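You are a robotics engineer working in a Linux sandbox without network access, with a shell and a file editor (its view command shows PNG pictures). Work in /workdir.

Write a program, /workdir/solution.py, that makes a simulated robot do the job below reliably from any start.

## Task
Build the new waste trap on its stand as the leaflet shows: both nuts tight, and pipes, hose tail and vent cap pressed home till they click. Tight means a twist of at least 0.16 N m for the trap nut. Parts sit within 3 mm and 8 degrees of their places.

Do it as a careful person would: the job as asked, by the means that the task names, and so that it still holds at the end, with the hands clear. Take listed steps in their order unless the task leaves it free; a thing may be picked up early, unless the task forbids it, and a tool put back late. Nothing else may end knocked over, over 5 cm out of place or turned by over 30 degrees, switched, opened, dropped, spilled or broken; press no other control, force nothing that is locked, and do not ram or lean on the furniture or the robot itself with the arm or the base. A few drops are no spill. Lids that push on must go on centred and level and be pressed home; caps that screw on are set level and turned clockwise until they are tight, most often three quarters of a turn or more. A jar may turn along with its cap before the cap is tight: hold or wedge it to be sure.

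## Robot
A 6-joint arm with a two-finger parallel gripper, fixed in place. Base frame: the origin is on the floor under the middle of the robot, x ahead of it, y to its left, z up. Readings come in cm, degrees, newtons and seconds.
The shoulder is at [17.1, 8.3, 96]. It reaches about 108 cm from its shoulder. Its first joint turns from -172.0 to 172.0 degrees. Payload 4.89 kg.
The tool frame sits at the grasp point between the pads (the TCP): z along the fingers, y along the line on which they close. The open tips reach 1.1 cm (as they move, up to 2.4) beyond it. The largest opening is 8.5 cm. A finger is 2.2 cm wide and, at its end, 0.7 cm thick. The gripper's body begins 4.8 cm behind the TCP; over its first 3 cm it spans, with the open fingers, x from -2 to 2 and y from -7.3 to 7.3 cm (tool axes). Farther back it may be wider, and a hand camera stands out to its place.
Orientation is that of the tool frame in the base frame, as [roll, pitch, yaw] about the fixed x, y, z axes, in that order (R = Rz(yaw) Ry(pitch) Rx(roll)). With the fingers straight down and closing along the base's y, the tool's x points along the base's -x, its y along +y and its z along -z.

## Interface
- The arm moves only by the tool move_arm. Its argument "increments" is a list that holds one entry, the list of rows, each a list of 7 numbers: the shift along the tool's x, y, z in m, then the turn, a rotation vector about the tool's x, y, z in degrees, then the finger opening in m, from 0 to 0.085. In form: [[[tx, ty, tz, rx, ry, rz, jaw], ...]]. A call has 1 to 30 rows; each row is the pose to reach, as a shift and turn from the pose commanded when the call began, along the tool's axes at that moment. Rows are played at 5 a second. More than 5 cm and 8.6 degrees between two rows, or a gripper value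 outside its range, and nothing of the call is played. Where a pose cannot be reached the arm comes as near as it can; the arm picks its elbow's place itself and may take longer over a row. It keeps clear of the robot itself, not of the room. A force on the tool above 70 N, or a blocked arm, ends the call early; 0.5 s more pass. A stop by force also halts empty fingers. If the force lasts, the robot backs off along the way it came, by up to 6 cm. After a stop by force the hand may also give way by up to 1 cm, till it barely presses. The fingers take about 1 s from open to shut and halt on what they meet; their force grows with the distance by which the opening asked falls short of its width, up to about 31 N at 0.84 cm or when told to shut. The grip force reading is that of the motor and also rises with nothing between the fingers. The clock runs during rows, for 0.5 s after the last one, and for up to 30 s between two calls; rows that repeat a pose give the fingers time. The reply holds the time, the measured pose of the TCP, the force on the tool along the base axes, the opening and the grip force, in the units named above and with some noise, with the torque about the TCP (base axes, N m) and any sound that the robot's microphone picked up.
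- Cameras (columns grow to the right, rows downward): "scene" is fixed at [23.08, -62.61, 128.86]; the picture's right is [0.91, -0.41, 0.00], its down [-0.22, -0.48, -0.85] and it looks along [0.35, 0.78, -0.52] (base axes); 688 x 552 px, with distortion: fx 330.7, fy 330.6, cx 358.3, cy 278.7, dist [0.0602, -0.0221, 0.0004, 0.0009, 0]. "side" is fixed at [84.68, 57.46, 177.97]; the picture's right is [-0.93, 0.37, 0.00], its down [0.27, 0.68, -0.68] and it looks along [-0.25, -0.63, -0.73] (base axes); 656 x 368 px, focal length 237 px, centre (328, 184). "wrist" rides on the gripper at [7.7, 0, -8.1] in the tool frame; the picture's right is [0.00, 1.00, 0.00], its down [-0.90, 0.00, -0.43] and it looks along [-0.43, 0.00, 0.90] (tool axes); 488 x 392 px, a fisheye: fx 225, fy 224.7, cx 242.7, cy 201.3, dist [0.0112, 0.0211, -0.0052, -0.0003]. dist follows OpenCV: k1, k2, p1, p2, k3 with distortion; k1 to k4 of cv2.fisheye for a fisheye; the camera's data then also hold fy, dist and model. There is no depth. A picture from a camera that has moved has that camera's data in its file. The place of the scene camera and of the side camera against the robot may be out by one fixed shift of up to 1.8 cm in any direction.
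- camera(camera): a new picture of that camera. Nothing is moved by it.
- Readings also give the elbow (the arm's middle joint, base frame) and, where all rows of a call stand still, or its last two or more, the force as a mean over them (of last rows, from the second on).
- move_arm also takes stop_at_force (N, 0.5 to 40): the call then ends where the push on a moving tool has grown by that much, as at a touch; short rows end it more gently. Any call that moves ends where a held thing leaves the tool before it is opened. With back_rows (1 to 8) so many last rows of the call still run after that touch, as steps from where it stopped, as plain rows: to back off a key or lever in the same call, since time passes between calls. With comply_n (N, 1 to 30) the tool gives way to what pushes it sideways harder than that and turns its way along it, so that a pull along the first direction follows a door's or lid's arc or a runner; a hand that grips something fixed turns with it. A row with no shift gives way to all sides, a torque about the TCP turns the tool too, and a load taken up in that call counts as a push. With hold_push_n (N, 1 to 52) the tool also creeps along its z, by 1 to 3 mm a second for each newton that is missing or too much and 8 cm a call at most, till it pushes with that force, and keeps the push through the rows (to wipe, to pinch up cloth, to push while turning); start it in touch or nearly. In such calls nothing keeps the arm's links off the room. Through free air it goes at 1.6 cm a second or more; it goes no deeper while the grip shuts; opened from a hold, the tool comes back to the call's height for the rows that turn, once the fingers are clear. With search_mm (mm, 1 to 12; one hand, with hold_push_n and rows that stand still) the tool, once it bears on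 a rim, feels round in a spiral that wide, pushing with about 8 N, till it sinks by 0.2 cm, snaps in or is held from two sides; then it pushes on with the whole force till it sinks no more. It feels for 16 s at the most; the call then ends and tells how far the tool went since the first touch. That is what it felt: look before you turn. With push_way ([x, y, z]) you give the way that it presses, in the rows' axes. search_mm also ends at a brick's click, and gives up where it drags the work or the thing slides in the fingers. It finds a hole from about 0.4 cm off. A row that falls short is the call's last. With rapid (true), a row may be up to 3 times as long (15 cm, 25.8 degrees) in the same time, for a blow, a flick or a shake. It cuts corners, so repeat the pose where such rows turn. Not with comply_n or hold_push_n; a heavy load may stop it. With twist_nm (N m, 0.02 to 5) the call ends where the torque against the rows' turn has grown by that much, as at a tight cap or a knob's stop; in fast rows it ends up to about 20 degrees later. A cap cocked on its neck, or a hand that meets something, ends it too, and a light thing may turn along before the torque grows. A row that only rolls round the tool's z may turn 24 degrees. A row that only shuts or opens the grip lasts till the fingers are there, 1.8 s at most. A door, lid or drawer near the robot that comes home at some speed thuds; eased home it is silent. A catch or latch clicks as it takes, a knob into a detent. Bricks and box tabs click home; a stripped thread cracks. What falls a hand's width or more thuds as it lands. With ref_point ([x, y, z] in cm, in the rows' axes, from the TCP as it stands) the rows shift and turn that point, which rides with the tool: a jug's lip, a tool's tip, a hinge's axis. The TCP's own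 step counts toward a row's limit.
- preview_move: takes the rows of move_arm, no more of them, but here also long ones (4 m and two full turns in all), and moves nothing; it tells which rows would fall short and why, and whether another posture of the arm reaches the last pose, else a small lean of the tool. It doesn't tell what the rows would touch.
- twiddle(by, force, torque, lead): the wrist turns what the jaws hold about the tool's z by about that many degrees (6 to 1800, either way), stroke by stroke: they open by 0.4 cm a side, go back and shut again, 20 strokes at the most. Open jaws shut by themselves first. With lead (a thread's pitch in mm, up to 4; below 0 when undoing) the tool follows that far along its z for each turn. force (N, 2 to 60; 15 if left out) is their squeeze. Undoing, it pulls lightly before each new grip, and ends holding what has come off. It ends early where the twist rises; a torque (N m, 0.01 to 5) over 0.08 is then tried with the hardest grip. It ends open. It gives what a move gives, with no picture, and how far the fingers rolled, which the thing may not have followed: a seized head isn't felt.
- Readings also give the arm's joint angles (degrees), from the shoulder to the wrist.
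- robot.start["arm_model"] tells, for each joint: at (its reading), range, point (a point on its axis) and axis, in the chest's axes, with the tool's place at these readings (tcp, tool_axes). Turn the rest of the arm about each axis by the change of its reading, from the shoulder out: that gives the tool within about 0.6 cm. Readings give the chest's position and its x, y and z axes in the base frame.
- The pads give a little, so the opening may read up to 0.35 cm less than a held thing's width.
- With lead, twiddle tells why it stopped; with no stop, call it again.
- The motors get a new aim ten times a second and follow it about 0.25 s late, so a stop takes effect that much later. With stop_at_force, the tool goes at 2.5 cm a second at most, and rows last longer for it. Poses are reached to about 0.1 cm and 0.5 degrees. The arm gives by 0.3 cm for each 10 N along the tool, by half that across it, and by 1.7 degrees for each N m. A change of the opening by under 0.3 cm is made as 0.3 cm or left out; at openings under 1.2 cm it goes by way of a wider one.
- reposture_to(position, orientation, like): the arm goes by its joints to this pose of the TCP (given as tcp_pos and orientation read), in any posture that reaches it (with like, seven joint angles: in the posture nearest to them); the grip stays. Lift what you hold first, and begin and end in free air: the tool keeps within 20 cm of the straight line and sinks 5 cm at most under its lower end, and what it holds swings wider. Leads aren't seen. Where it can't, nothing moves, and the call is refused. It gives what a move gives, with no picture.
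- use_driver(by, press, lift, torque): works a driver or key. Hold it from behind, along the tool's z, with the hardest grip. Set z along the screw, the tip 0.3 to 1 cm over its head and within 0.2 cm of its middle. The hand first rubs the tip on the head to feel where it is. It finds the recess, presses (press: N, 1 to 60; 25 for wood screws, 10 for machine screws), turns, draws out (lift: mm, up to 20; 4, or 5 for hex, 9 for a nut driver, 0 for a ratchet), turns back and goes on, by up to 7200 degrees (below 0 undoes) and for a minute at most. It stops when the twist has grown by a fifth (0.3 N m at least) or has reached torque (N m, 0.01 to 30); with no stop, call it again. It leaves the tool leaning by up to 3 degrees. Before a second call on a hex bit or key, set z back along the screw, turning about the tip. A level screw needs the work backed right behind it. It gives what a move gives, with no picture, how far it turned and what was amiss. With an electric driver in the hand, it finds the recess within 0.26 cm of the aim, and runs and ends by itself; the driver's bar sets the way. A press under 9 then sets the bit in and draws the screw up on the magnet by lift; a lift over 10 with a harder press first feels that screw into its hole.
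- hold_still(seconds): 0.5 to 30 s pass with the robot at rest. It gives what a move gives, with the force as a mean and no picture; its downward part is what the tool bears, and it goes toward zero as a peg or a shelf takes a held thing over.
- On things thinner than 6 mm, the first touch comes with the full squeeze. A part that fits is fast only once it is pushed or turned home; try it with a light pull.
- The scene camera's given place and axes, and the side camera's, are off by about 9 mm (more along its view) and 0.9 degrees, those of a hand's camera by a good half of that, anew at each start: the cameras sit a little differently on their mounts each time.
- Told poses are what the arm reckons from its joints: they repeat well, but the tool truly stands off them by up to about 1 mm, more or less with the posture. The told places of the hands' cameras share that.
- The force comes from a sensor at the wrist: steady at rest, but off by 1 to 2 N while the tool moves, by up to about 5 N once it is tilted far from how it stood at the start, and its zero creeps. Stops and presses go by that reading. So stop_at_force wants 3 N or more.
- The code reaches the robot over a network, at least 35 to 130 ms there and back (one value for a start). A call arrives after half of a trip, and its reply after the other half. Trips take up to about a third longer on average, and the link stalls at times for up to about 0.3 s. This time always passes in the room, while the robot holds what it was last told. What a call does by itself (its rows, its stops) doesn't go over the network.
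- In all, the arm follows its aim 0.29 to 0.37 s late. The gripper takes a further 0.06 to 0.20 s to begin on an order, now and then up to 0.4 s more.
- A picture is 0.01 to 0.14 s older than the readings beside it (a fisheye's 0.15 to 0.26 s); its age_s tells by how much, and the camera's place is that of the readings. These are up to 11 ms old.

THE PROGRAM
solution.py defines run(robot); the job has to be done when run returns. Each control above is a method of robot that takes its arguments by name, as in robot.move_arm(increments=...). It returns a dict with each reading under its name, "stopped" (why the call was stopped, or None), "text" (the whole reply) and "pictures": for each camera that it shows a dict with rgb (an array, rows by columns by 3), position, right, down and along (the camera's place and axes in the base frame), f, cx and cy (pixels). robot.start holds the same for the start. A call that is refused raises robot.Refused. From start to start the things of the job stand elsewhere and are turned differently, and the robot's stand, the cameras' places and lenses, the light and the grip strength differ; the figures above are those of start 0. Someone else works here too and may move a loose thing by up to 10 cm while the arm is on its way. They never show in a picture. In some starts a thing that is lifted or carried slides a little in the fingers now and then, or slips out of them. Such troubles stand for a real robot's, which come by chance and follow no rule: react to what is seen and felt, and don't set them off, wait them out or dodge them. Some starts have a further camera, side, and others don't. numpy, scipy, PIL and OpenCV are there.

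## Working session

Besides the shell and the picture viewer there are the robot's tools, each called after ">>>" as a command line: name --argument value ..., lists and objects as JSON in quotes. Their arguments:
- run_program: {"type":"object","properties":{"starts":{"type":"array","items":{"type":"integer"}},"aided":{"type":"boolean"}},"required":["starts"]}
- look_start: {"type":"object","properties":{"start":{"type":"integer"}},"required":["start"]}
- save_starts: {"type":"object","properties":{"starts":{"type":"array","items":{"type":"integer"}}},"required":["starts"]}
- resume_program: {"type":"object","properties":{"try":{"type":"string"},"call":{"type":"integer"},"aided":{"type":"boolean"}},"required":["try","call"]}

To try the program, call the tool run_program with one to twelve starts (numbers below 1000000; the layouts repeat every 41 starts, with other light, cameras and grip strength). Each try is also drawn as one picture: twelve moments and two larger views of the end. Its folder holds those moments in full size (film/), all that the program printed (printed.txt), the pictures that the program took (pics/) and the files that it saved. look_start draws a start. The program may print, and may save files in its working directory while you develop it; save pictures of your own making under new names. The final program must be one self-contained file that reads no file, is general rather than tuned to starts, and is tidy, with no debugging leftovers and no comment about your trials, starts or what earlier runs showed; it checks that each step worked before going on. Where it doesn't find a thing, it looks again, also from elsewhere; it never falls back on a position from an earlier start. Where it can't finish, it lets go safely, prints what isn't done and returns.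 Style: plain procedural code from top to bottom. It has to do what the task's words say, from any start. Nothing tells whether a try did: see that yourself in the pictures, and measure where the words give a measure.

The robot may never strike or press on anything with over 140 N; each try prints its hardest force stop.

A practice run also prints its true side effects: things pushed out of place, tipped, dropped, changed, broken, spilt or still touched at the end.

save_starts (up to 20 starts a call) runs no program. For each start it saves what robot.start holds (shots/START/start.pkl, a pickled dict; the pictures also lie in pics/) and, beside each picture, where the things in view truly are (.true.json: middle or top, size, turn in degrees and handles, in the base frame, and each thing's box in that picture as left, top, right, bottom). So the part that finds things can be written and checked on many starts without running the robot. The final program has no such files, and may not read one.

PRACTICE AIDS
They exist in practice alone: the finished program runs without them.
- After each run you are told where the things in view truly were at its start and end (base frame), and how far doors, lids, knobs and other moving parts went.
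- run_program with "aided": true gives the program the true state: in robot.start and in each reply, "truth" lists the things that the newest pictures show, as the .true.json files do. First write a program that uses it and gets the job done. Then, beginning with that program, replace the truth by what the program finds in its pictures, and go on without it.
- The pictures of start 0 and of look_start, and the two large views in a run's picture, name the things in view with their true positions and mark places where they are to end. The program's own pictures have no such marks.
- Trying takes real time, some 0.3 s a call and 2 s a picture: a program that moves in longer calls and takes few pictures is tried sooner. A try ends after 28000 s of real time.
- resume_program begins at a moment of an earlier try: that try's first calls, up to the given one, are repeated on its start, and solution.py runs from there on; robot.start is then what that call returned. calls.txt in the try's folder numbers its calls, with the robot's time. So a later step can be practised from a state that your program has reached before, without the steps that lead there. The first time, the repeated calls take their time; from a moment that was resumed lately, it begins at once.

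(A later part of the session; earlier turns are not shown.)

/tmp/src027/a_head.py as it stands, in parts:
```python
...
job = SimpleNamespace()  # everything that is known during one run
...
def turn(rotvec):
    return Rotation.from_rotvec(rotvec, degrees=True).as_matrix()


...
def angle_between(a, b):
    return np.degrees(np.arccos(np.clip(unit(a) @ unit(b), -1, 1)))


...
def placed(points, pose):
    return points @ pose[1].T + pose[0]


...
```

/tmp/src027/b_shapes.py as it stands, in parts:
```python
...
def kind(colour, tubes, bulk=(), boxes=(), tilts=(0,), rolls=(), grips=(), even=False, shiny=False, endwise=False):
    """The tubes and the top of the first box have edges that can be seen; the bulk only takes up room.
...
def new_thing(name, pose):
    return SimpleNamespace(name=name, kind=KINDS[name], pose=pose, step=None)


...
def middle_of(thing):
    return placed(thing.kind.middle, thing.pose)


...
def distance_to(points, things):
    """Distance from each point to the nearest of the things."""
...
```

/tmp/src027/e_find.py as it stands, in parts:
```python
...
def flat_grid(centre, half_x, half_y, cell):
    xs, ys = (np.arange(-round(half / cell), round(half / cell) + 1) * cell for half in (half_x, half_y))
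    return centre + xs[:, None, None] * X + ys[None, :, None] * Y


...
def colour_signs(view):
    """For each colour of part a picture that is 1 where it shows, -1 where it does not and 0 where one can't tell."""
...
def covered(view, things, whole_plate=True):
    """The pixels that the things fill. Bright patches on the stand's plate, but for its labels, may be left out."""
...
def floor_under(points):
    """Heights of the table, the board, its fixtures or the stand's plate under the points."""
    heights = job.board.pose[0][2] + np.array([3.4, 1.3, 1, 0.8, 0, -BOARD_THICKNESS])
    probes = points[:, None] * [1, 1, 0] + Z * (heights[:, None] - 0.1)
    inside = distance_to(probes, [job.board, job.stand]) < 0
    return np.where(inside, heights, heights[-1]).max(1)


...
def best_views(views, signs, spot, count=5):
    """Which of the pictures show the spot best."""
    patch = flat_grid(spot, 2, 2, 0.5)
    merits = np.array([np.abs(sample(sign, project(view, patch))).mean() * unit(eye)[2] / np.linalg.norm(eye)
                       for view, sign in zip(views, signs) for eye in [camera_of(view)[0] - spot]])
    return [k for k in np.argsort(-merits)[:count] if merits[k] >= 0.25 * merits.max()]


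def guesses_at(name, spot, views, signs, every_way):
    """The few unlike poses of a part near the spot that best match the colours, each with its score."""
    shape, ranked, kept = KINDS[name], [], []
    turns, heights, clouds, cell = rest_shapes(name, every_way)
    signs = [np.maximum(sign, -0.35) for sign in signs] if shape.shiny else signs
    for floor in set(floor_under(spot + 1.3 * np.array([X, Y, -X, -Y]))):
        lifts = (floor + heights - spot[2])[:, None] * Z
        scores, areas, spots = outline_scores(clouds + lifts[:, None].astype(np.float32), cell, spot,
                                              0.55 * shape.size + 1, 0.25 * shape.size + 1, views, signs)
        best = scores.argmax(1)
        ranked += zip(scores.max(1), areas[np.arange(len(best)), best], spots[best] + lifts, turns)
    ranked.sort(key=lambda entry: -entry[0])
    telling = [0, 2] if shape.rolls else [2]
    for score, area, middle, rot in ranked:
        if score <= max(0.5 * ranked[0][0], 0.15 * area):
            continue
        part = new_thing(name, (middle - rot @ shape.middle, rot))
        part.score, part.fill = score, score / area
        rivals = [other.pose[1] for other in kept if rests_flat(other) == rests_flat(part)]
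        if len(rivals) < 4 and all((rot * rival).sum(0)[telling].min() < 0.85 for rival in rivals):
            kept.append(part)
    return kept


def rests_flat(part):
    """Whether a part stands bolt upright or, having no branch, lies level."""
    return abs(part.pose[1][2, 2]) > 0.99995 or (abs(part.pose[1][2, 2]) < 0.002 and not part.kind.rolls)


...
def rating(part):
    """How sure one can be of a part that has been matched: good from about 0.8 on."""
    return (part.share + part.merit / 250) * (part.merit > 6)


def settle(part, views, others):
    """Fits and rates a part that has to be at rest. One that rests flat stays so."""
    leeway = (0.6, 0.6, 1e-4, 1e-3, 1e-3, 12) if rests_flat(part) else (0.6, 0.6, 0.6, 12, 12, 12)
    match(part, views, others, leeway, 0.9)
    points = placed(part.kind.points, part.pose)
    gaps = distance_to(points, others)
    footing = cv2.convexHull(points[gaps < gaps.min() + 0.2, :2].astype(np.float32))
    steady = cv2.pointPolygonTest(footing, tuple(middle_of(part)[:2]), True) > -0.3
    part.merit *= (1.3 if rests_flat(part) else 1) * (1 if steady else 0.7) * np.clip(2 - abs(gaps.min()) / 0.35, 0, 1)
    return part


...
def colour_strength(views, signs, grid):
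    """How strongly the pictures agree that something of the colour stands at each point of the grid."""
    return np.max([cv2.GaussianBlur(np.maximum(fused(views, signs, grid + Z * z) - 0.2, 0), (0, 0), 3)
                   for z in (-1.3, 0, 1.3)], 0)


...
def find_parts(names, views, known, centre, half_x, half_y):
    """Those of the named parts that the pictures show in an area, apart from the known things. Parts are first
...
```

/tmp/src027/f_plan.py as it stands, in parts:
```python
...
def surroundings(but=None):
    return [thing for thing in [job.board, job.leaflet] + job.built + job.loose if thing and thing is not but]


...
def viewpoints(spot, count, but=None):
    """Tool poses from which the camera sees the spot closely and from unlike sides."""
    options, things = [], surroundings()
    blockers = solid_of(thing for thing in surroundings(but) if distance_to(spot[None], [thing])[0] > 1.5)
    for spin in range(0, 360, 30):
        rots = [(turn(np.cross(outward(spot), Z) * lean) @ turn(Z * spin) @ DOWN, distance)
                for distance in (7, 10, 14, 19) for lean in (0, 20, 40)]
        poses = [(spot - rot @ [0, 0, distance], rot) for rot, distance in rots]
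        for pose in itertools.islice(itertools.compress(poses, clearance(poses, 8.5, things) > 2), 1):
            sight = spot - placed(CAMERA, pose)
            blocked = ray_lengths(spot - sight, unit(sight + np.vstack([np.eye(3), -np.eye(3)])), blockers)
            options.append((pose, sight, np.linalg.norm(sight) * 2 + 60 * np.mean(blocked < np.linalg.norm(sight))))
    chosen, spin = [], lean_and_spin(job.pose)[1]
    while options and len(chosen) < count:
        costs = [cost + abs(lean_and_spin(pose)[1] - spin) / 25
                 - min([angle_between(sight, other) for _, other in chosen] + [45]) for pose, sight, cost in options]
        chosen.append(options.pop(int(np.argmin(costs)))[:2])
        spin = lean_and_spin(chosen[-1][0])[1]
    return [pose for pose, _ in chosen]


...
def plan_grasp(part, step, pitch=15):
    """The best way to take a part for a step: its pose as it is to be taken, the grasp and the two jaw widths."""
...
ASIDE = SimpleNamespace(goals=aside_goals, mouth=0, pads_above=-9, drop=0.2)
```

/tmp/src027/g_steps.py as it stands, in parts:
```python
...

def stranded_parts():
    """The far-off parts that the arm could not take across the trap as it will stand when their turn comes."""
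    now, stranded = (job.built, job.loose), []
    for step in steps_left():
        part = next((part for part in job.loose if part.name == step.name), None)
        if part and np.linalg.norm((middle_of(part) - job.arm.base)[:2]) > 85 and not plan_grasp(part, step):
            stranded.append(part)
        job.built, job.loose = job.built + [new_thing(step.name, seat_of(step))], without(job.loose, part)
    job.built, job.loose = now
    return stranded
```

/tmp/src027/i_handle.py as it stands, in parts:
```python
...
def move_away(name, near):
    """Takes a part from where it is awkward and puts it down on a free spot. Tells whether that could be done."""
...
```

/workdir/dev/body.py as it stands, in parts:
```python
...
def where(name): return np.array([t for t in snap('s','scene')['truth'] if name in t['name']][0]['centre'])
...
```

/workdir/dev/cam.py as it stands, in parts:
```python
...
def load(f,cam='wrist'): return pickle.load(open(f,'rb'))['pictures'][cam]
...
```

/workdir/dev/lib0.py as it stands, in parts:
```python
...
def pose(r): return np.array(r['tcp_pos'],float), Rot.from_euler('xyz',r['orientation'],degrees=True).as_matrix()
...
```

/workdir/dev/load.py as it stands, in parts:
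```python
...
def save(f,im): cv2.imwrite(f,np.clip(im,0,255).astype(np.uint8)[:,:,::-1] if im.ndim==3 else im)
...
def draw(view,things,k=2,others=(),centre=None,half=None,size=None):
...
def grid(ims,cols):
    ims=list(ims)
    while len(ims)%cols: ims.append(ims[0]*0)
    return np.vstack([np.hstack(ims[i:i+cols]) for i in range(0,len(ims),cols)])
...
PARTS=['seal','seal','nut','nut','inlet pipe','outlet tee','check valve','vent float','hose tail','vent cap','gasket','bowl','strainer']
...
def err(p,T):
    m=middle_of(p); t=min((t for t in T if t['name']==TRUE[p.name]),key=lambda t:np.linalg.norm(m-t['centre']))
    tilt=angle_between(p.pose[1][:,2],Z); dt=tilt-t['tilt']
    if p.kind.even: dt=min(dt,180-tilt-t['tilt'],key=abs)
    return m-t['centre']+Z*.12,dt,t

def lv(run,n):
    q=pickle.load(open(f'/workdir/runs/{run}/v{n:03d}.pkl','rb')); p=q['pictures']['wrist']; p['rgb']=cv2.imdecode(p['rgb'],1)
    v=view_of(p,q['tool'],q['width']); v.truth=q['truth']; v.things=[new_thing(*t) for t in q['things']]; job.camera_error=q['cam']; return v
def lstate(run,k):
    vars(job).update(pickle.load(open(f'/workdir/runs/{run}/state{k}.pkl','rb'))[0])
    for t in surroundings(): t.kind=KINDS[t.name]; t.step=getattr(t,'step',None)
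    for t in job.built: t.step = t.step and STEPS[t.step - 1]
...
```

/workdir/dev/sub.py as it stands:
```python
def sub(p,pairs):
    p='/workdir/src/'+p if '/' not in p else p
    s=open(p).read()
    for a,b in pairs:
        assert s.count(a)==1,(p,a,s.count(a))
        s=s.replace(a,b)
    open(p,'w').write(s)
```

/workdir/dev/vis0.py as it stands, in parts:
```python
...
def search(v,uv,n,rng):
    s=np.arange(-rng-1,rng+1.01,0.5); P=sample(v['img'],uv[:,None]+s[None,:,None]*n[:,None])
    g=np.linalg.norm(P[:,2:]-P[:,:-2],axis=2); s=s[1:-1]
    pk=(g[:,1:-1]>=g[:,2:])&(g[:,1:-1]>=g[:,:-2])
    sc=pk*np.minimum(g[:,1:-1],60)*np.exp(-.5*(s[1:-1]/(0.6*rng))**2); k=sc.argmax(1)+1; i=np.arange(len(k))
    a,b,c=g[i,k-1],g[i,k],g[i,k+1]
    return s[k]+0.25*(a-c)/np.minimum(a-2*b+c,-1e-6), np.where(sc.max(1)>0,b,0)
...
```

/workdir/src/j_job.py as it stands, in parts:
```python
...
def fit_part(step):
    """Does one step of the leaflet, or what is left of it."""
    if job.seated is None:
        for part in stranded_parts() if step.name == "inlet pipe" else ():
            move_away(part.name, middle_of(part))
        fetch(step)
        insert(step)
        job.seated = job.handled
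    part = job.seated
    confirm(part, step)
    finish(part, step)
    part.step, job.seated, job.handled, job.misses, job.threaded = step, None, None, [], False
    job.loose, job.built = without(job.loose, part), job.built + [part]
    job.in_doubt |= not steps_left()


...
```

View /tmp/o.png

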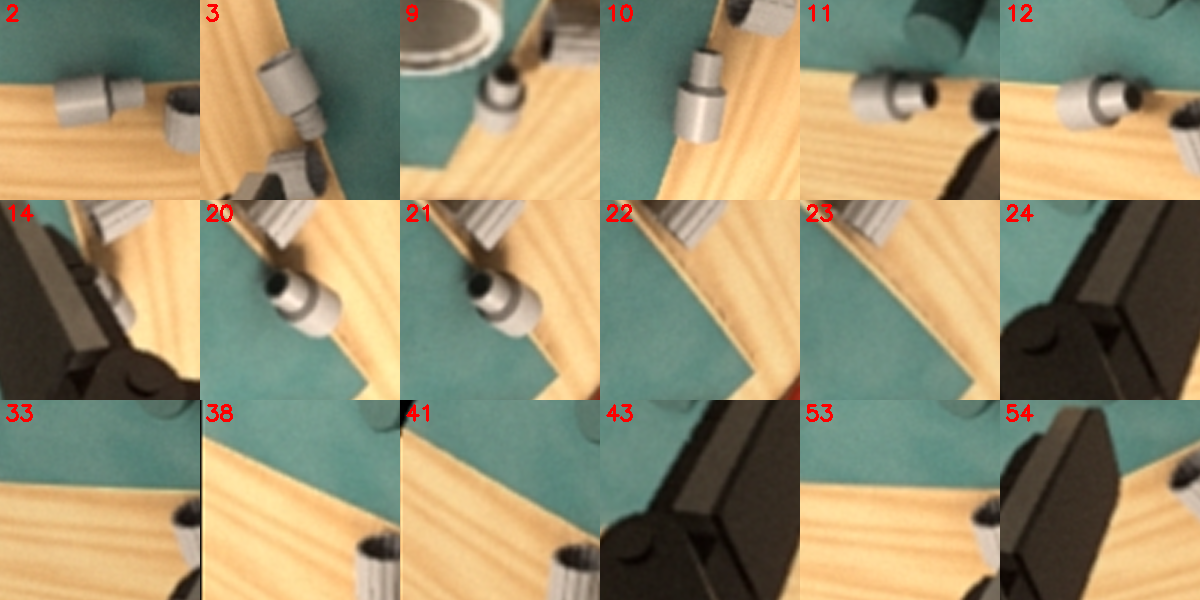

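```bash
cd /workdir && cat > /tmp/a.py <<'E'
import glob,json,numpy as np
for s in range(41):
    T={}
    for ss in (s,s+41,s+82):
      for f in glob.glob(f'shots/{ss}/pics/*.true.json'):
        for t in json.load(open(f))['things']: T[(t['name'],round(t['centre'][1]))]=t
    T=list(T.values()); seals=[t for t in T if t['name']=='red seal']; g=[t for t in T if t['name']=='waste gasket']
    if not g: print(s,'no gasket'); continue
    bx,by=g[0]['centre'][0]+9.5,g[0]['centre'][1]-23.5
    out=[]
    for t in T:
        dx,dy=t['centre'][0]-bx,t['centre'][1]-by
        if t['name'] not in('waste trap leaflet',) and (abs(dx)>12.8 or abs(dy)>40) and t['tilt']>3: out.append('%s dx%.1f z%.1f t%d y%d'%(t['name'].split()[-1],dx,t['centre'][2],t['tilt'],t['yaw']))
    if out: print(s,'|'.join(out))
E
python3 /tmp/a.py
```

```text
0 bowl dx19.1 z76.5 t59 y82
1 nut dx15.9 z75.8 t16 y-169|nut dx14.8 z76.1 t23 y-67
2 nut dx-15.0 z76.0 t21 y-6|cap dx16.9 z75.7 t90 y-89
4 nut dx-15.0 z76.0 t21 y-31
5 valve dx-16.4 z74.6 t90 y89
6 tail dx23.8 z75.5 t104 y-84
7 tail dx-16.0 z75.8 t81 y96|cap dx17.1 z75.7 t90 y87
8 float dx17.4 z75.0 t90 y-86
9 tee dx17.5 z76.4 t80 y-38
10 tail dx14.0 z76.5 t90 y33|tee dx15.3 z76.8 t91 y18
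11 tee dx16.3 z76.7 t78 y-75|cap dx-16.2 z76.1 t21 y-143
12 strainer dx-15.3 z76.8 t26 y106|valve dx16.2 z74.6 t90 y-89|pipe dx14.0 z76.6 t97 y98
13 valve dx-16.2 z74.6 t90 y97
14 tail dx14.3 z76.5 t90 y98|cap dx16.8 z75.7 t90 y-88
15 strainer dx-15.7 z76.6 t22 y31|tail dx16.1 z75.7 t82 y-85
16 float dx18.1 z75.0 t90 y-88|pipe dx17.4 z76.1 t77 y-158|tail dx-13.8 z76.5 t90 y65
18 float dx17.6 z75.0 t90 y96
19 cap dx16.9 z75.8 t90 y-92
20 bowl dx18.1 z76.5 t59 y31
22 valve dx16.5 z74.6 t90 y-92
23 nut dx-15.0 z76.0 t20 y85
24 valve dx15.9 z75.1 t115 y25|nut dx-15.2 z75.9 t19 y117
25 bowl dx19.0 z76.5 t59 y83
28 tail dx16.4 z75.8 t113 y61
29 tee dx-16.2 z76.5 t90 y1
30 float dx18.2 z75.0 t90 y89|nut dx-15.2 z75.9 t19 y-29|cap dx16.1 z76.1 t22 y143
31 pipe dx14.7 z76.5 t78 y-83|tail dx14.2 z76.5 t90 y3
32 bowl dx19.3 z76.5 t59 y77|float dx18.0 z75.0 t90 y-98
33 nut dx-15.1 z76.0 t20 y82
34 cap dx18.0 z75.7 t90 y-99
36 bowl dx18.1 z76.5 t59 y-152|nut dx-15.2 z75.9 t20 y-9
37 tail dx-15.9 z75.9 t117 y-151|cap dx15.9 z76.1 t24 y55
39 bowl dx19.7 z76.5 t59 y-33|float dx17.6 z75.0 t90 y94
40 bowl dx19.5 z76.5 t59 y-20|float dx16.7 z75.0 t90 y-90
```

```bash
cd /workdir && cat src/d_sight.py | sed -n 1,186p; cat /tmp/r.sh; sed -n 1,40p /tmp/t.py
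```

```text
# ---------------------------------------------------------------- pictures

def view_of(picture, tool, opening):
    """A wrist picture with the poses it was taken at."""
    axes = Rotation.from_matrix(np.array([picture["right"], picture["down"], picture["along"]]).T).as_matrix()
    told = (np.array(picture["position"], float), axes)
    return SimpleNamespace(rgb=picture["rgb"].astype(np.float32), told=told, tool=tool, opening=round(opening, 1),
                           focal=np.array([picture["f"], picture["fy"]]), dist=picture["dist"],
                           centre=np.array([picture["cx"], picture["cy"]]), hand=None, signs=None)


def take_view():
    reply = listen(job.robot.camera(camera="wrist"))
    dview(reply) #D
    return view_of(reply["pictures"]["wrist"], job.pose, job.width)


def camera_of(view):
    return compose(view.told, job.camera_error)


def project(view, points):
    eye, axes = camera_of(view)
    local = (points - eye) @ axes
    off_axis = np.hypot(local[..., 0], local[..., 1]) + 1e-12
    angle = np.arctan2(off_axis, local[..., 2])
    bent = angle * np.polyval([*view.dist[::-1], 1], np.minimum(angle, 1.5) ** 2)
    return view.centre + view.focal * local[..., :2] * (bent / off_axis)[..., None]


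def sample(image, pixels, outside=0.0, how=cv2.INTER_LINEAR):
    flat = pixels.reshape(-1, pixels.shape[-2], 2).astype(np.float32)
    values = cv2.remap(image, flat, None, how, borderValue=outside)
    return values.reshape(pixels.shape[:-1] + image.shape[2:])


def hand_range(view):
    """For each pixel, the distance beyond which the hand or the lens's rim hides things."""
    if view.hand is None:
        balls = np.vstack([hand_balls(view.opening), np.pad(pad_points(view.opening, 0.2), ((0, 0), (0, 1)))])
        balls = balls[(balls[:, 2] > -9.2) & (balls[:, 0] < 3)]
        centres = placed(balls[:, :3], view.tool)
        ranges = np.linalg.norm(centres - camera_of(view)[0], axis=1)
        radii = (balls[:, 3] + 0.17) / ranges * view.focal[0]
        view.hand = np.zeros(view.rgb.shape[:2], np.float32)
        cv2.circle(view.hand, view.centre.astype(int), int(view.focal[0] * 1.03), 1e3, -1)
        for k, pixel in zip(np.argsort(-ranges), project(view, centres)[np.argsort(-ranges)]):
            cv2.circle(view.hand, pixel.round().astype(int), int(radii[k] + 0.5), ranges[k] - balls[k, 3], -1)
        view.hand[:3], view.hand[-3:], view.hand[:, :3], view.hand[:, -3:] = 0, 0, 0, 0
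    return view.hand


def in_sight(view, points, blockers):
    """Which of the points the picture shows."""
    eye = camera_of(view)[0]
    ranges = np.linalg.norm(points - eye, axis=1)
    seen = sample(hand_range(view), project(view, points), how=cv2.INTER_NEAREST) > ranges
    seen[seen] = ray_lengths(eye, unit(points[seen] - eye), blockers, 0.015) > ranges[seen] - 0.05
    return seen


# ---------------------------------------------------------------- fitting shapes to the edges in pictures

def tube_edges(tubes, eye):
    """Points and directions along the tubes' rims and along their sides as seen from the eye."""
    points, directions = [], []
    for row in tubes:
        origin, axis, (inner, outer, length) = row[:3], row[3:6], row[6:]
        for radius in (outer, inner)[:1 + (inner > 0)]:
            ring = spokes(axis, int(radius * 14) + 10)
            points += [origin + ring * radius, origin + ring * radius + axis * length]
            directions += [np.cross(axis, ring)] * 2
        toward = eye - origin - axis * ((eye - origin) @ axis)
        cos = min(outer / np.linalg.norm(toward), 1)
        heights = np.arange(0.2, length - 0.1, 0.35)[:, None]
        for side in (1, -1):
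            flank = unit(toward) * cos + np.cross(axis, unit(toward)) * side * np.sqrt(1 - cos ** 2)
            points.append(origin + flank * outer + axis * heights)
            directions.append(axis + 0 * heights)
    return np.vstack(points), np.vstack(directions)


def top_corners(thing, index=0):
    """The corners of the top of one of a thing's boxes."""
    pose, half = thing.kind.boxes[index]
    return placed(half * np.array([[1, 1, 1], [-1, 1, 1], [-1, -1, 1], [1, -1, 1]]), compose(thing.pose, pose))


def box_edges(thing):
    corners = top_corners(thing)
    lines = [np.linspace(a, b, int(np.linalg.norm(b - a) / 0.7))[2:-2] for a, b in zip(corners, np.roll(corners, 1, 0))]
    return np.vstack(lines), np.vstack([unit(np.gradient(line, axis=0)) for line in lines])


def expected_edges(thing, view, blockers):
    """The edges that a thing should show: points, the way across each, and which lie on its outline."""
    eye = camera_of(view)[0]
    own = solid_of([thing])
    points, directions = (box_edges(thing) if thing.name == "board" else
                          tube_edges(tubes_at(thing.kind.tubes, thing.pose), eye))
    seen = in_sight(view, points, np.vstack([own, blockers]))
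    points, across = points[seen], unit(np.cross(directions, points - eye))[seen]
    misses = [np.isinf(ray_lengths(eye, unit(points + side * across - eye), own)) for side in (0.1, -0.1)]
    return points, across, misses[0] | misses[1]


def find_edges(view, points, across, reach):
    """Looks across each expected edge: the offset of the real one in pixels, its contrast, and pixels per cm."""
    pixels = project(view, points)
    step = (project(view, points + across * 0.01) - pixels) * 100
    offsets = np.arange(-reach - 1, reach + 1.01, 0.5)
    colours = sample(view.rgb, pixels[:, None] + offsets[:, None] * unit(step)[:, None], how=cv2.INTER_CUBIC)
    slope, offsets = np.linalg.norm(colours[:, 2:] - colours[:, :-2], axis=2), offsets[2:-2]
    peaks = (slope[:, 1:-1] >= slope[:, 2:]) & (slope[:, 1:-1] >= slope[:, :-2])
    merit = peaks * np.minimum(slope[:, 1:-1], 60) * np.exp(-0.5 * (offsets / (0.6 * reach)) ** 2)
    best, rows = merit.argmax(1), np.arange(len(points))
    before, top, after = slope[rows, best], slope[rows, best + 1], slope[rows, best + 2]
    found = offsets[best] + 0.25 * (before - after) / np.minimum(before - 2 * top + after, -1e-6) * peaks[rows, best]
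    return found, top * peaks[rows, best], np.linalg.norm(step, axis=1)


def nudged(pose, change, pivot):
    """The pose shifted by change[:3] and turned about the pivot by change[3:], in radians."""
    rot = turn(np.degrees(change[3:]))
    return pivot + rot @ (pose[0] - pivot) + change[:3], rot @ pose[1]


def edge_equations(thing, pivot, view, blockers, reach):
    """One row for each edge point: how it follows the thing, how it follows the camera, its offset and weight."""
    points, across, outline = expected_edges(thing, view, blockers)
    if reach > 3:
        points, across, outline = points[outline], across[outline], outline[outline]
    if not len(points):
        return np.zeros((0, 14))
    found, contrast, scale = find_edges(view, points, across, reach)
    eye, axes = camera_of(view)
    rates = [across, np.cross(points - pivot, across), -across @ axes, -np.cross(points - eye, across) @ axes]
    weights = np.clip((contrast - 5) / 25, 0, 1) * np.where(outline, 1, 0.4)
    return np.column_stack([np.hstack(rates) * scale[:, None], found, weights])


def fit(bodies, views, reaches, others=(), with_camera=False, frame=None):
    """Moves each body onto the edges in the pictures. A body is a list of things that move as one, with the
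    leeway of its pose (three times cm, three times degrees) about its middle, or about the origin and axes of
    the frame. The camera's place on the hand may be fitted too."""
    everything = [thing for things, _ in bodies for thing in things] + list(others)
    leeways = np.array([leeway for _, leeway in bodies] + [[1] * 6]) * np.repeat([1, np.pi / 180], 3)
    axes = np.kron(np.eye(2 * len(leeways)), frame[1] if frame else np.eye(3))
    firmness, total = axes / leeways.ravel() ** 2 @ axes.T, np.zeros(leeways.size)
    for reach in reaches:
        blocks = []
        pivots = [frame[0] if frame else np.mean([middle_of(thing) for thing in things], 0) for things, _ in bodies]
        for index, (things, _) in enumerate(bodies):
            for thing in things:
                blockers = solid_of(t for t in everything if t is not thing)
                rows = np.vstack([edge_equations(thing, pivots[index], view, blockers, reach) for view in views])
                block = np.zeros((len(rows), len(total) + 2))
                block[:, 6 * index:6 * index + 6], block[:, -8:] = rows[:, :6], rows[:, 6:]
                blocks.append(block)
        rows = np.vstack(blocks)
        rates, found, weights, change = rows[:, :-2], rows[:, -2], rows[:, -1], np.zeros(len(total))
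        rates[:, -6:] *= with_camera
        for softness in (1, 0.5, 0.3, 0.25, 0.25):
            weighted = rates.T * (weights / (1 + ((found - rates @ change) / (softness * reach)) ** 2))
            change = np.linalg.solve(weighted @ rates + firmness, weighted @ found - firmness @ total)
        total += change
        for index, (things, _) in enumerate(bodies):
            for thing in things:
                thing.pose = nudged(thing.pose, change[6 * index:6 * index + 6], pivots[index])
        job.camera_error = compose(job.camera_error, (change[-6:-3], turn(np.degrees(change[-3:]))))


def agreement(thing, views, others=()):
    """How well the pictures bear a thing out: the share of its outline that is found, the number of outline
    points in sight, and the number of all its edge points found less those missed."""
    hits, outlines = [np.zeros(0)], [np.zeros(0, bool)]
    for view in views:
        points, across, outline = expected_edges(thing, view, solid_of(others))
        if len(points):
            found, contrast, scale = find_edges(view, points, across, 2.5)
            hits.append(np.clip((contrast - 5) / 8, 0, 1) * np.clip(2 - np.abs(found) / (0.45 + 0.02 * scale), 0, 1))
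            outlines.append(outline)
    hits, outline = np.concatenate(hits), np.concatenate(outlines)
    return hits[outline].sum() / max(outline.sum(), 1), outline.sum(), (hits - np.where(outline, 0.5, 0.35)).sum()
export OMP_NUM_THREADS=1; python3 $1 1 2 4 7 12 13 > /tmp/o1 2>&1 & python3 $1 24 26 28 31 37 40 > /tmp/o2 2>&1; wait; cat /tmp/o1 /tmp/o2
exec(open('/workdir/dev/load.py').read())
res={}
for s in [int(a) for a in sys.argv[1:]] or SURVEYS:
    vs=setup(s); T=truths(vs); t=time.time(); job.cands=[(0,[])]
    F=find_parts(PARTS,vs,[job.board,job.stand,job.leaflet],job.board.pose[0]+X*4,23,47); res[s]=(F,job.cands)
    miss=list(PARTS); line=''
    for p in F:
        miss.remove(p.name); e,dt,tt=err(p,T)
        if np.linalg.norm(e)>.25 or abs(dt)>4: line+=f'\n    {p.name} {e} dt {dt:.0f} (tilt {tt["tilt"]}) share {p.share:.2f} merit {p.merit:.0f}'
    print(s,'t %.0f'%(time.time()-t),'spots',len(job.cands),sum(len(g) for _,g in job.cands),'min share %.2f merit %.0f fill %.2f'%(min(p.share for p in F),min(p.merit for p in F),0),'MISS',miss,line,flush=True)
    pickle.dump(res[s],open(f'/tmp/det{s}.pkl','wb'))
```

```bash
cd /workdir && cat > /tmp/a.py <<'E'
exec(open('/workdir/dev/load.py').read())
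run='027_start220'; lstate(run,31)
vs=[lv(run,n) for n in range(2,12)]; lv(run,16)
known=surroundings(); spot=np.array([66.9,44.2,76.4])
ims=[]
for v in [vs[4],vs[5],vs[6],lv(run,225),lv(run,226)]:
    s=colour_signs(v)['plain']; w=SimpleNamespace(**vars(v)); w.rgb=np.dstack([(s+1)*127]*3)
    ims+=[draw(w,[],centre=spot,half=7,size=250)]
truth=new_thing('strainer',(spot,turn(Y*-22))); truth.pose=(spot-truth.pose[1]@truth.kind.middle,truth.pose[1])
for V in (vs,[lv(run,225),lv(run,226)]):
    hidden=[covered(v,known) for v in V]; signs=[np.where(m,0,colour_signs(v)['plain']) for v,m in zip(V,hidden)]
    grid_=flat_grid(spot,6,6,.3); st=colour_strength(V,signs,grid_); sp=grid_.reshape(-1,3)[st.argmax()]; print('strength',st.max(),sp)
    near,ns=zip(*[(V[k],signs[k]) for k in best_views(V,signs,sp)]); print(best_views(V,signs,sp))
    for wide in (False,True):
        for g in guesses_at('strainer',sp,near,ns,wide):
            a=(middle_of(g),g.pose[1][:,2]); settle(g,near,known); print(wide,'%.1f f%.2f'%(g.score,g.fill),a,'->',middle_of(g),g.pose[1][:,2],'sh %.2f m %.0f'%(g.share,g.merit))
    t=settle(new_thing('strainer',truth.pose),near,known); print('truth',middle_of(t),t.pose[1][:,2],t.share,t.merit,rating(t))
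for v in [vs[4],vs[5],vs[6],lv(run,225),lv(run,226)]: ims.append(draw(v,[t],centre=spot,half=7,size=250))
save('/tmp/o.png',grid(ims,5))
E
python3 /tmp/a.py
```

```text
strength 0.6874089 [67.8 44.2 76.4]
[np.int64(5), np.int64(6), np.int64(4)]
False 6.7 f0.80 (array([67.1 , 43.85, 75.84]), array([-0.39, -0.68, -0.62])) -> [67.33 43.83 76.2 ] [-0.46 -0.75 -0.47] sh 0.49 m 0
False 6.6 f0.82 (array([66.74, 44.9 , 76.56]), array([-0.04,  0.34,  0.94])) -> [66.37 45.14 75.87] [-0.11  0.46  0.88] sh 0.45 m 0
False 6.5 f0.82 (array([68.15, 44.2 , 76.54]), array([1., 0., 0.])) -> [68.14 44.39 76.54] [ 1. -0.  0.] sh 0.42 m -5
False 6.5 f0.79 (array([66.74, 44.2 , 76.56]), array([ 0.11, -0.33,  0.94])) -> [66.59 44.43 76.33] [-0.02 -0.19  0.98] sh 0.48 m 0
False 6.4 f0.77 (array([67.1 , 44.9 , 75.84]), array([-0.08,  0.78, -0.62])) -> [66.84 45.1  75.26] [-0.18  0.89 -0.42] sh 0.50 m 0
False 6.4 f0.79 (array([66.74, 44.55, 76.9 ]), array([0., 0., 1.])) -> [67.01 44.55 76.9 ] [-0. -0.  1.] sh 0.43 m 3
False 6.2 f0.82 (array([67.45, 43.85, 76.54]), array([-0.1 , -0.99,  0.  ])) -> [67.36 43.87 76.54] [-0.17 -0.99  0.  ] sh 0.41 m -0
False 6.1 f0.83 (array([67.1 , 44.55, 76.54]), array([-0.5 ,  0.87,  0.  ])) -> [67.39 44.55 76.54] [-0.52  0.85  0.  ] sh 0.51 m 0
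True 6.7 f0.85 (array([67.1 , 43.85, 75.82]), array([-0.12, -0.7 , -0.71])) -> [66.62 44.02 74.77] [-0.2  -0.63 -0.75] sh 0.44 m 0
True 6.6 f0.84 (array([66.74, 44.9 , 76.63]), array([0.07, 0.38, 0.92])) -> [66.33 45.17 75.83] [-0.11  0.46  0.88] sh 0.45 m 0
True 6.5 f0.82 (array([66.74, 44.9 , 76.25]), array([-0.46,  0.8 , -0.38])) -> [66.92 44.96 75.77] [-0.5   0.82 -0.29] sh 0.50 m 0
True 6.5 f0.80 (array([66.74, 43.85, 76.63]), array([ 0.07, -0.38,  0.92])) -> [66.5  44.29 76.09] [ 0.03 -0.27  0.96] sh 0.45 m 0
True 6.5 f0.82 (array([68.15, 44.2 , 76.54]), array([1., 0., 0.])) -> [68.14 44.39 76.54] [ 1. -0.  0.] sh 0.42 m -5
True 6.4 f0.79 (array([66.74, 44.55, 76.9 ]), array([0., 0., 1.])) -> [67.01 44.55 76.9 ] [-0. -0.  1.] sh 0.43 m 3
True 6.2 f0.82 (array([67.45, 43.85, 76.54]), array([-0.17, -0.98,  0.  ])) -> [67.36 43.85 76.54] [-0.17 -0.98  0.  ] sh 0.41 m -0
True 6.1 f0.76 (array([67.1, 44.2, 75.8]), array([ 0.,  0., -1.])) -> [66.68 44.53 75.8 ] [-0. -0. -1.] sh 0.40 m -11
truth [66.93 44.24 76.49] [-0.39 -0.    0.92] 0.6454790354989137 38.346487950611994 0.7988649873013617
strength 0.70698553 [67.5 44.2 76.4]
[np.int64(0), np.int64(1)]
False 9.9 f0.90 (array([66.44, 44.55, 77.66]), array([-0.23,  0.25,  0.94])) -> [66.46 44.81 77.69] [-0.19  0.55  0.82] sh 0.48 m 4
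False 9.8 f0.92 (array([66.8 , 44.9 , 75.84]), array([ 0.08,  0.78, -0.62])) -> [66.75 45.   75.76] [ 0.09  0.86 -0.5 ] sh 0.48 m 0
False 9.7 f0.88 (array([66.44, 43.85, 77.66]), array([-0.17, -0.3 ,  0.94])) -> [66.31 44.17 77.86] [-0.21 -0.22  0.95] sh 0.51 m 0
False 9.6 f0.88 (array([67.15, 44.2 , 77.66]), array([0.33, 0.07, 0.94])) -> [66.89 44.33 77.78] [ 0.36 -0.12  0.92] sh 0.54 m 12
False 9.3 f0.85 (array([66.8, 44.2, 76.9]), array([0., 0., 1.])) -> [66.94 44.37 76.9 ] [-0. -0.  1.] sh 0.45 m 7
False 9.2 f0.89 (array([66.44, 44.2 , 76.54]), array([-0.98, -0.21,  0.  ])) -> [66.36 44.47 76.54] [-0.98 -0.2   0.  ] sh 0.46 m 0
False 9.0 f0.91 (array([67.5 , 44.9 , 76.54]), array([0.67, 0.74, 0.  ])) -> [67.24 44.95 76.54] [ 0.67  0.75 -0.  ] sh 0.45 m -0
False 8.9 f0.95 (array([67.15, 43.5 , 76.54]), array([ 0.5 , -0.87,  0.  ])) -> [66.93 43.54 76.54] [ 0.45 -0.89 -0.  ] sh 0.43 m -1
True 10.0 f0.92 (array([66.8 , 43.85, 75.96]), array([ 0.07, -0.38, -0.92])) -> [66.83 43.61 76.02] [ 0.17 -0.62 -0.77] sh 0.53 m 8
True 9.9 f0.91 (array([66.44, 44.55, 77.73]), array([-0.19,  0.33,  0.92])) -> [66.48 44.83 77.54] [-0.17  0.6   0.78] sh 0.50 m 1
True 9.8 f0.90 (array([66.8 , 44.9 , 75.82]), array([ 0.12,  0.7 , -0.71])) -> [66.76 44.99 75.75] [ 0.18  0.71 -0.68] sh 0.45 m 1
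True 9.7 f0.89 (array([66.8 , 43.85, 77.73]), array([ 0.19, -0.33,  0.92])) -> [66.91 44.31 77.82] [ 0.38 -0.15  0.91] sh 0.56 m 8
True 9.6 f0.85 (array([66.8, 44.2, 75.8]), array([ 0.,  0., -1.])) -> [66.7  44.27 75.8 ] [-0.  0. -1.] sh 0.37 m 4
True 9.3 f0.85 (array([66.8, 44.2, 76.9]), array([0., 0., 1.])) -> [66.94 44.37 76.9 ] [-0. -0.  1.] sh 0.45 m 7
True 9.2 f0.89 (array([66.44, 44.2 , 76.54]), array([-0.94, -0.34,  0.  ])) -> [66.22 44.41 76.54] [-0.96 -0.27 -0.  ] sh 0.42 m -1
True 8.9 f0.95 (array([67.15, 43.5 , 76.54]), array([ 0.5 , -0.87,  0.  ])) -> [66.93 43.54 76.54] [ 0.45 -0.89 -0.  ] sh 0.43 m -1
truth [66.82 44.26 76.53] [-0.34 -0.01  0.94] 0.7008323571717416 63.64466639946261 0.955411022769592
```

View /tmp/o.png

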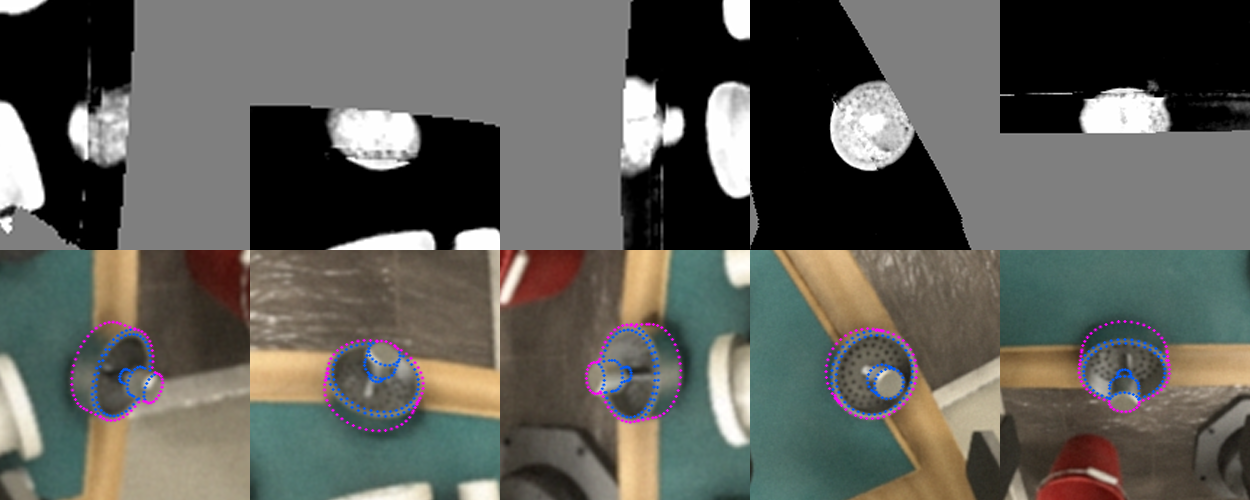

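```bash
cd /workdir && cat > /tmp/mk.py <<'E'
exec(open('/workdir/dev/load.py').read())
import json,re,os
L={}
for s in list(range(44))+list(range(100,120)):
    for f in glob.glob(f'shots/{s}/pics/*.true.json'):
        for t in json.load(open(f))['things']: L.setdefault(s%41,{})[(t['name'],round(t['centre'][1]/3) if t['name'] in('red seal','trap nut') else 0)]=t
for d in glob.glob('runs/0[12]*_start*'):
    s=int(d.split('start')[1])
    for n in range(2,12):
        f=f'{d}/v{n:03d}.pkl'
        if os.path.exists(f):
            for t in pickle.load(open(f,'rb')).get('truth') or []: L.setdefault(s%41,{}).setdefault((t['name'],round(t['centre'][1]/3) if t['name'] in('red seal','trap nut') else 0),t)
pickle.dump({k:list(v.values()) for k,v in L.items()},open('/tmp/lay.pkl','wb'))
print({k:len(v) for k,v in sorted(L.items())})
E
python3 /tmp/mk.py; ls -d runs/02*_start* | wc -l
cat > /workdir/dev/det.py <<'E'
exec(open('/workdir/dev/load.py').read())
import re,os
if os.environ.get('ALT'): exec(open(os.environ['ALT']).read())
L=pickle.load(open('/tmp/lay.pkl','rb'))
k,m=int(sys.argv[1]),int(sys.argv[2]); T0=time.time(); cnt=0
runs=sys.argv[3:] or [d[5:] for d in sorted(glob.glob('runs/02[013567-9]_start*')+glob.glob('runs/03*_start*'))]
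for run in runs[k::m]:
    calls=sorted(int(re.search(r'state(\d+)',f).group(1)) for f in glob.glob(f'runs/{run}/state*.pkl'))
    if not calls or calls[0]>40: continue
    st=pickle.load(open(f'runs/{run}/state{calls[0]}.pkl','rb')); n=st[1]
    lstate(run,calls[0]); cam=job.camera_error
    vs=[lv(run,i) for i in range(n-13,n-3)]; job.camera_error=cam; job.bare_bench=[]; job.tints=[(-0.39, -0.03), (0.22, -0.42)]
    T=L[int(run.split('start')[1])%41]; t=time.time()
    F=find_parts(PARTS,vs,[job.board,job.stand,job.leaflet],job.board.pose[0]+X*4,23,47)
    miss=list(PARTS); line=''; cnt+=1
    for p in F:
        miss.remove(p.name); e,dt,tt=err(p,T)
        if np.linalg.norm(e)>.4 or abs(dt)>8: line+=f' | {p.name} e{np.linalg.norm(e):.1f} dt{dt:.0f} (t{tt["tilt"]}) sh{p.share:.2f} m{p.merit:.0f}'
    if miss or line: print(run.replace('start',''),'t%.0f'%(time.time()-t),miss or '',line,flush=True)
print('done',cnt,'%.0f'%(time.time()-T0))
E
cat > /workdir/dev/det.sh <<'E'
cd /workdir; export OMP_NUM_THREADS=1; python3 dev/det.py 0 2 $@ > /tmp/o1 2>&1 & python3 dev/det.py 1 2 $@ > /tmp/o2 2>&1; wait; sort /tmp/o1 /tmp/o2
E
sh dev/det.sh
```

```text
{0: 16, 1: 17, 2: 16, 3: 17, 4: 17, 5: 16, 6: 16, 7: 17, 8: 17, 9: 17, 10: 17, 11: 17, 12: 16, 13: 16, 14: 17, 15: 17, 16: 17, 17: 17, 18: 17, 19: 17, 20: 17, 21: 16, 22: 17, 23: 17, 24: 17, 25: 17, 26: 16, 27: 17, 28: 17, 29: 17, 30: 17, 31: 16, 32: 17, 33: 16, 34: 17, 35: 17, 36: 16, 37: 17, 38: 17, 39: 17, 40: 17}
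73
025_136 t11   | inlet pipe e4.5 dt0 (t71) sh0.64 m50
025_139 t12   | vent float e0.1 dt-9 (t90) sh0.76 m15
026_200 t12   | nut e0.2 dt142 (t20) sh0.68 m29
026_211 t12   | hose tail e1.2 dt-104 (t104) sh0.59 m11
026_218 t12   | check valve e0.9 dt31 (t90) sh0.97 m17
027_220 t23 ['strainer'] 
done 35 447
done 36 437
```

```bash
cd /workdir && python3 - <<'E'
exec(open('/workdir/dev/sub.py').read())
sub('e_find.py',[("""def guesses_at(name, spot, views, signs, every_way):
    \"\"\"The few unlike poses of a part near the spot that best match the colours, each with its score.\"\"\"
""","""def footing(part, others, slack):
    \"\"\"How far a part is from just touching the others, and whether it is steady on them.\"\"\"
    points = placed(part.kind.points, part.pose)
    gaps = distance_to(points, others)
    support = cv2.convexHull(points[gaps < gaps.min() + slack, :2].astype(np.float32))
    return abs(gaps.min()), cv2.pointPolygonTest(support, tuple(middle_of(part)[:2]), True) > -0.3


def guesses_at(name, spot, views, signs, every_way):
    \"\"\"The few unlike poses of a part near the spot that best match the colours, each with its score.
    Flat poses, propped ones and those in which the part would hardly stay each get their share.\"\"\"
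"""),
("""        part.score, part.fill = score, score / area
        rivals = [other.pose[1] for other in kept if rests_flat(other) == rests_flat(part)]
        if len(rivals) < 4 and""","""        gap, steady = footing(part, [job.board, job.stand], 0.4)
        part.score, part.fill = score, score / area
        part.rest = "flat" if rests_flat(part) else "propped" if steady and gap < 0.45 else "unsteady"
        rivals = [other.pose[1] for other in kept if other.rest == part.rest]
        if len(rivals) < 4 - (part.rest == "unsteady") and"""),
("""    points = placed(part.kind.points, part.pose)
    gaps = distance_to(points, others)
    footing = cv2.convexHull(points[gaps < gaps.min() + 0.2, :2].astype(np.float32))
    steady = cv2.pointPolygonTest(footing, tuple(middle_of(part)[:2]), True) > -0.3
    part.merit *= (1.3 if rests_flat(part) else 1) * (1 if steady else 0.7) * np.clip(2 - abs(gaps.min()) / 0.35, 0, 1)
""","""    gap, steady = footing(part, others, 0.2)
    part.merit *= (1.3 if rests_flat(part) else 1) * (1 if steady else 0.7) * np.clip(2 - gap / 0.35, 0, 1)
""")])
E
python3 /tmp/a.py | grep -v "^True" | cut -c1-150
```

```text
strength 0.6874089 [67.8 44.2 76.4]
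[np.int64(5), np.int64(6), np.int64(4)]
False 6.7 f0.80 (array([67.1 , 43.85, 75.84]), array([-0.39, -0.68, -0.62])) -> [67.33 43.83 76.2 ] [-0.46 -0.75 -0.47] sh 0.49 m 0
False 6.6 f0.82 (array([66.74, 44.9 , 76.56]), array([-0.04,  0.34,  0.94])) -> [66.37 45.14 75.87] [-0.11  0.46  0.88] sh 0.45 m 0
False 6.6 f0.82 (array([67.45, 43.5 , 76.94]), array([-0.24, -0.75, -0.62])) -> [67.37 43.81 76.57] [-0.38 -0.8  -0.47] sh 0.47 m 0
False 6.5 f0.82 (array([68.15, 44.2 , 76.54]), array([1., 0., 0.])) -> [68.14 44.39 76.54] [ 1. -0.  0.] sh 0.42 m -5
False 6.5 f0.79 (array([66.74, 44.2 , 76.56]), array([ 0.11, -0.33,  0.94])) -> [66.59 44.43 76.33] [-0.02 -0.19  0.98] sh 0.48 m 0
False 6.4 f0.79 (array([66.74, 44.55, 76.9 ]), array([0., 0., 1.])) -> [67.01 44.55 76.9 ] [-0. -0.  1.] sh 0.43 m 3
False 6.3 f0.81 (array([66.39, 44.55, 76.56]), array([-0.31,  0.14,  0.94])) -> [66.79 44.38 76.29] [-0.37  0.06  0.93] sh 0.64 m 28
False 6.2 f0.80 (array([67.45, 44.9 , 76.94]), array([ 0.08,  0.78, -0.62])) -> [67.1  44.99 76.62] [ 0.28  0.75 -0.6 ] sh 0.40 m -0
False 6.2 f0.82 (array([67.45, 43.85, 76.54]), array([-0.1 , -0.99,  0.  ])) -> [67.36 43.87 76.54] [-0.17 -0.99  0.  ] sh 0.41 m -0
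False 6.1 f0.83 (array([67.1 , 44.55, 76.54]), array([-0.5 ,  0.87,  0.  ])) -> [67.39 44.55 76.54] [-0.52  0.85  0.  ] sh 0.51 m 0
False 5.7 f0.74 (array([68.5 , 43.85, 76.94]), array([ 0.72, -0.32, -0.62])) -> [68.56 44.01 77.28] [ 0.74 -0.16 -0.65] sh 0.55 m 6
truth [66.93 44.24 76.49] [-0.39 -0.    0.92] 0.6454790354989137 38.346487950611994 0.7988649873013617
strength 0.70698553 [67.5 44.2 76.4]
[np.int64(0), np.int64(1)]
False 9.9 f0.90 (array([66.44, 44.55, 77.66]), array([-0.23,  0.25,  0.94])) -> [66.46 44.81 77.69] [-0.19  0.55  0.82] sh 0.48 m 4
False 9.8 f0.92 (array([66.8 , 44.9 , 75.84]), array([ 0.08,  0.78, -0.62])) -> [66.75 45.   75.76] [ 0.09  0.86 -0.5 ] sh 0.48 m 0
False 9.7 f0.88 (array([66.44, 43.85, 77.66]), array([-0.17, -0.3 ,  0.94])) -> [66.31 44.17 77.86] [-0.21 -0.22  0.95] sh 0.51 m 0
False 9.5 f0.84 (array([66.8 , 44.2 , 76.56]), array([-0.31, -0.14,  0.94])) -> [66.82 44.27 76.52] [-0.34 -0.01  0.94] sh 0.70 m 63
False 9.4 f0.89 (array([67.5 , 43.5 , 76.94]), array([ 0.53, -0.59, -0.62])) -> [67.15 43.63 76.04] [ 0.43 -0.58 -0.69] sh 0.48 m 2
False 9.3 f0.85 (array([66.8, 44.2, 76.9]), array([0., 0., 1.])) -> [66.94 44.37 76.9 ] [-0. -0.  1.] sh 0.45 m 7
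False 9.2 f0.89 (array([66.44, 44.2 , 76.54]), array([-0.98, -0.21,  0.  ])) -> [66.36 44.47 76.54] [-0.98 -0.2   0.  ] sh 0.46 m 0
False 9.1 f0.82 (array([67.15, 44.9 , 76.94]), array([ 0.39,  0.68, -0.62])) -> [67.13 44.98 76.91] [ 0.42  0.68 -0.61] sh 0.41 m 1
False 9.0 f0.91 (array([67.5 , 44.9 , 76.54]), array([0.67, 0.74, 0.  ])) -> [67.24 44.95 76.54] [ 0.67  0.75 -0.  ] sh 0.45 m -0
False 8.9 f0.95 (array([67.15, 43.5 , 76.54]), array([ 0.5 , -0.87,  0.  ])) -> [66.93 43.54 76.54] [ 0.45 -0.89 -0.  ] sh 0.43 m -1
truth [66.82 44.26 76.53] [-0.34 -0.01  0.94] 0.7008323571717416 63.64466639946261 0.955411022769592
```

```bash
cd /workdir && python3 - <<'E'
exec(open('/workdir/dev/sub.py').read())
sub('f_plan.py',[("for distance in (7, 10, 14, 19) for lean in (0, 20, 40)]","for distance in (7, 10, 14, 19, 25) for lean in (0, 20, 40)]")])
sub('g_steps.py',[("""def stranded_parts():""","""def on_the_brink(part):
    \"\"\"Whether a round part lies so near a drop that a jolt could set it rolling over it.\"\"\"
    way = np.cross(part.pose[1][:, 2], Z)
    floors = floor_under(middle_of(part) + np.outer([0, -1.1, 1.1], way))
    return not part.kind.rolls and np.linalg.norm(way) > 0.99 and floors.min() < min(floors[0], job.board.pose[0][2])


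def stranded_parts():""")])
sub('j_job.py',[("""        for part in stranded_parts() if step.name == "inlet pipe" else ():
            move_away(part.name, middle_of(part))
""","""        at_risk = [part for part in job.loose if part.name != step.name and on_the_brink(part)]
        for part in at_risk or (stranded_parts() if step.name == "inlet pipe" else ()):
            move_away(part.name, middle_of(part))
""")])
E
cat > /tmp/b.py <<'E'
exec(open('/workdir/dev/load.py').read())
import re
for d in sorted(glob.glob('runs/02[013567-9]_start*')):
    run=d[5:]; calls=sorted(int(re.search(r'state(\d+)',f).group(1)) for f in glob.glob(f'runs/{run}/state*.pkl'))
    seen=set()
    for c in calls:
        lstate(run,c)
        for p in job.loose:
            if p.name not in seen and on_the_brink(p):
                seen.add(p.name); job.misses=[]; pl=plan_grasp(p,ASIDE)
                print(run,c,p.name,middle_of(p)-job.board.pose[0],p.pose[1][:,2],pl and '%.1f tilt %.0f'%(pl.cost,angle_between(pl.goal[1][:,2],Z)))
E
python3 /tmp/b.py
```

```text
020_start14 31 hose tail [ 14.3  -25.79   1.43] [-0.18  0.98  0.  ] 1.1 tilt 0
023_start16 31 hose tail [-13.85 -23.71   1.43] [0.42 0.91 0.  ] 1.0 tilt 0
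025_start139 31 hose tail [-13.83 -23.69   1.5 ] [ 0.42  0.91 -0.  ] 1.1 tilt 0
027_start219 31 hose tail [ 14.34 -25.78   1.43] [-0.17  0.98  0.  ] 1.1 tilt 0
027_start221 31 hose tail [-13.85 -23.7    1.43] [0.42 0.91 0.  ] 1.0 tilt 0
```

```bash
cd /workdir && timeout 575 sh dev/det.sh; cat /tmp/o1 /tmp/o2 | wc -l
```

```text
023_37 t14   | hose tail e48.8 dt-45 (t117) sh0.82 m16
025_139 t14   | vent float e0.1 dt-9 (t90) sh0.76 m15
026_200 t14   | nut e0.2 dt142 (t20) sh0.68 m29
026_211 t15   | hose tail e1.2 dt-104 (t104) sh0.59 m11
026_218 t15   | check valve e0.9 dt31 (t90) sh0.97 m17
027_212 t22 ['hose tail'] 
done 35 529
done 36 534
8
```

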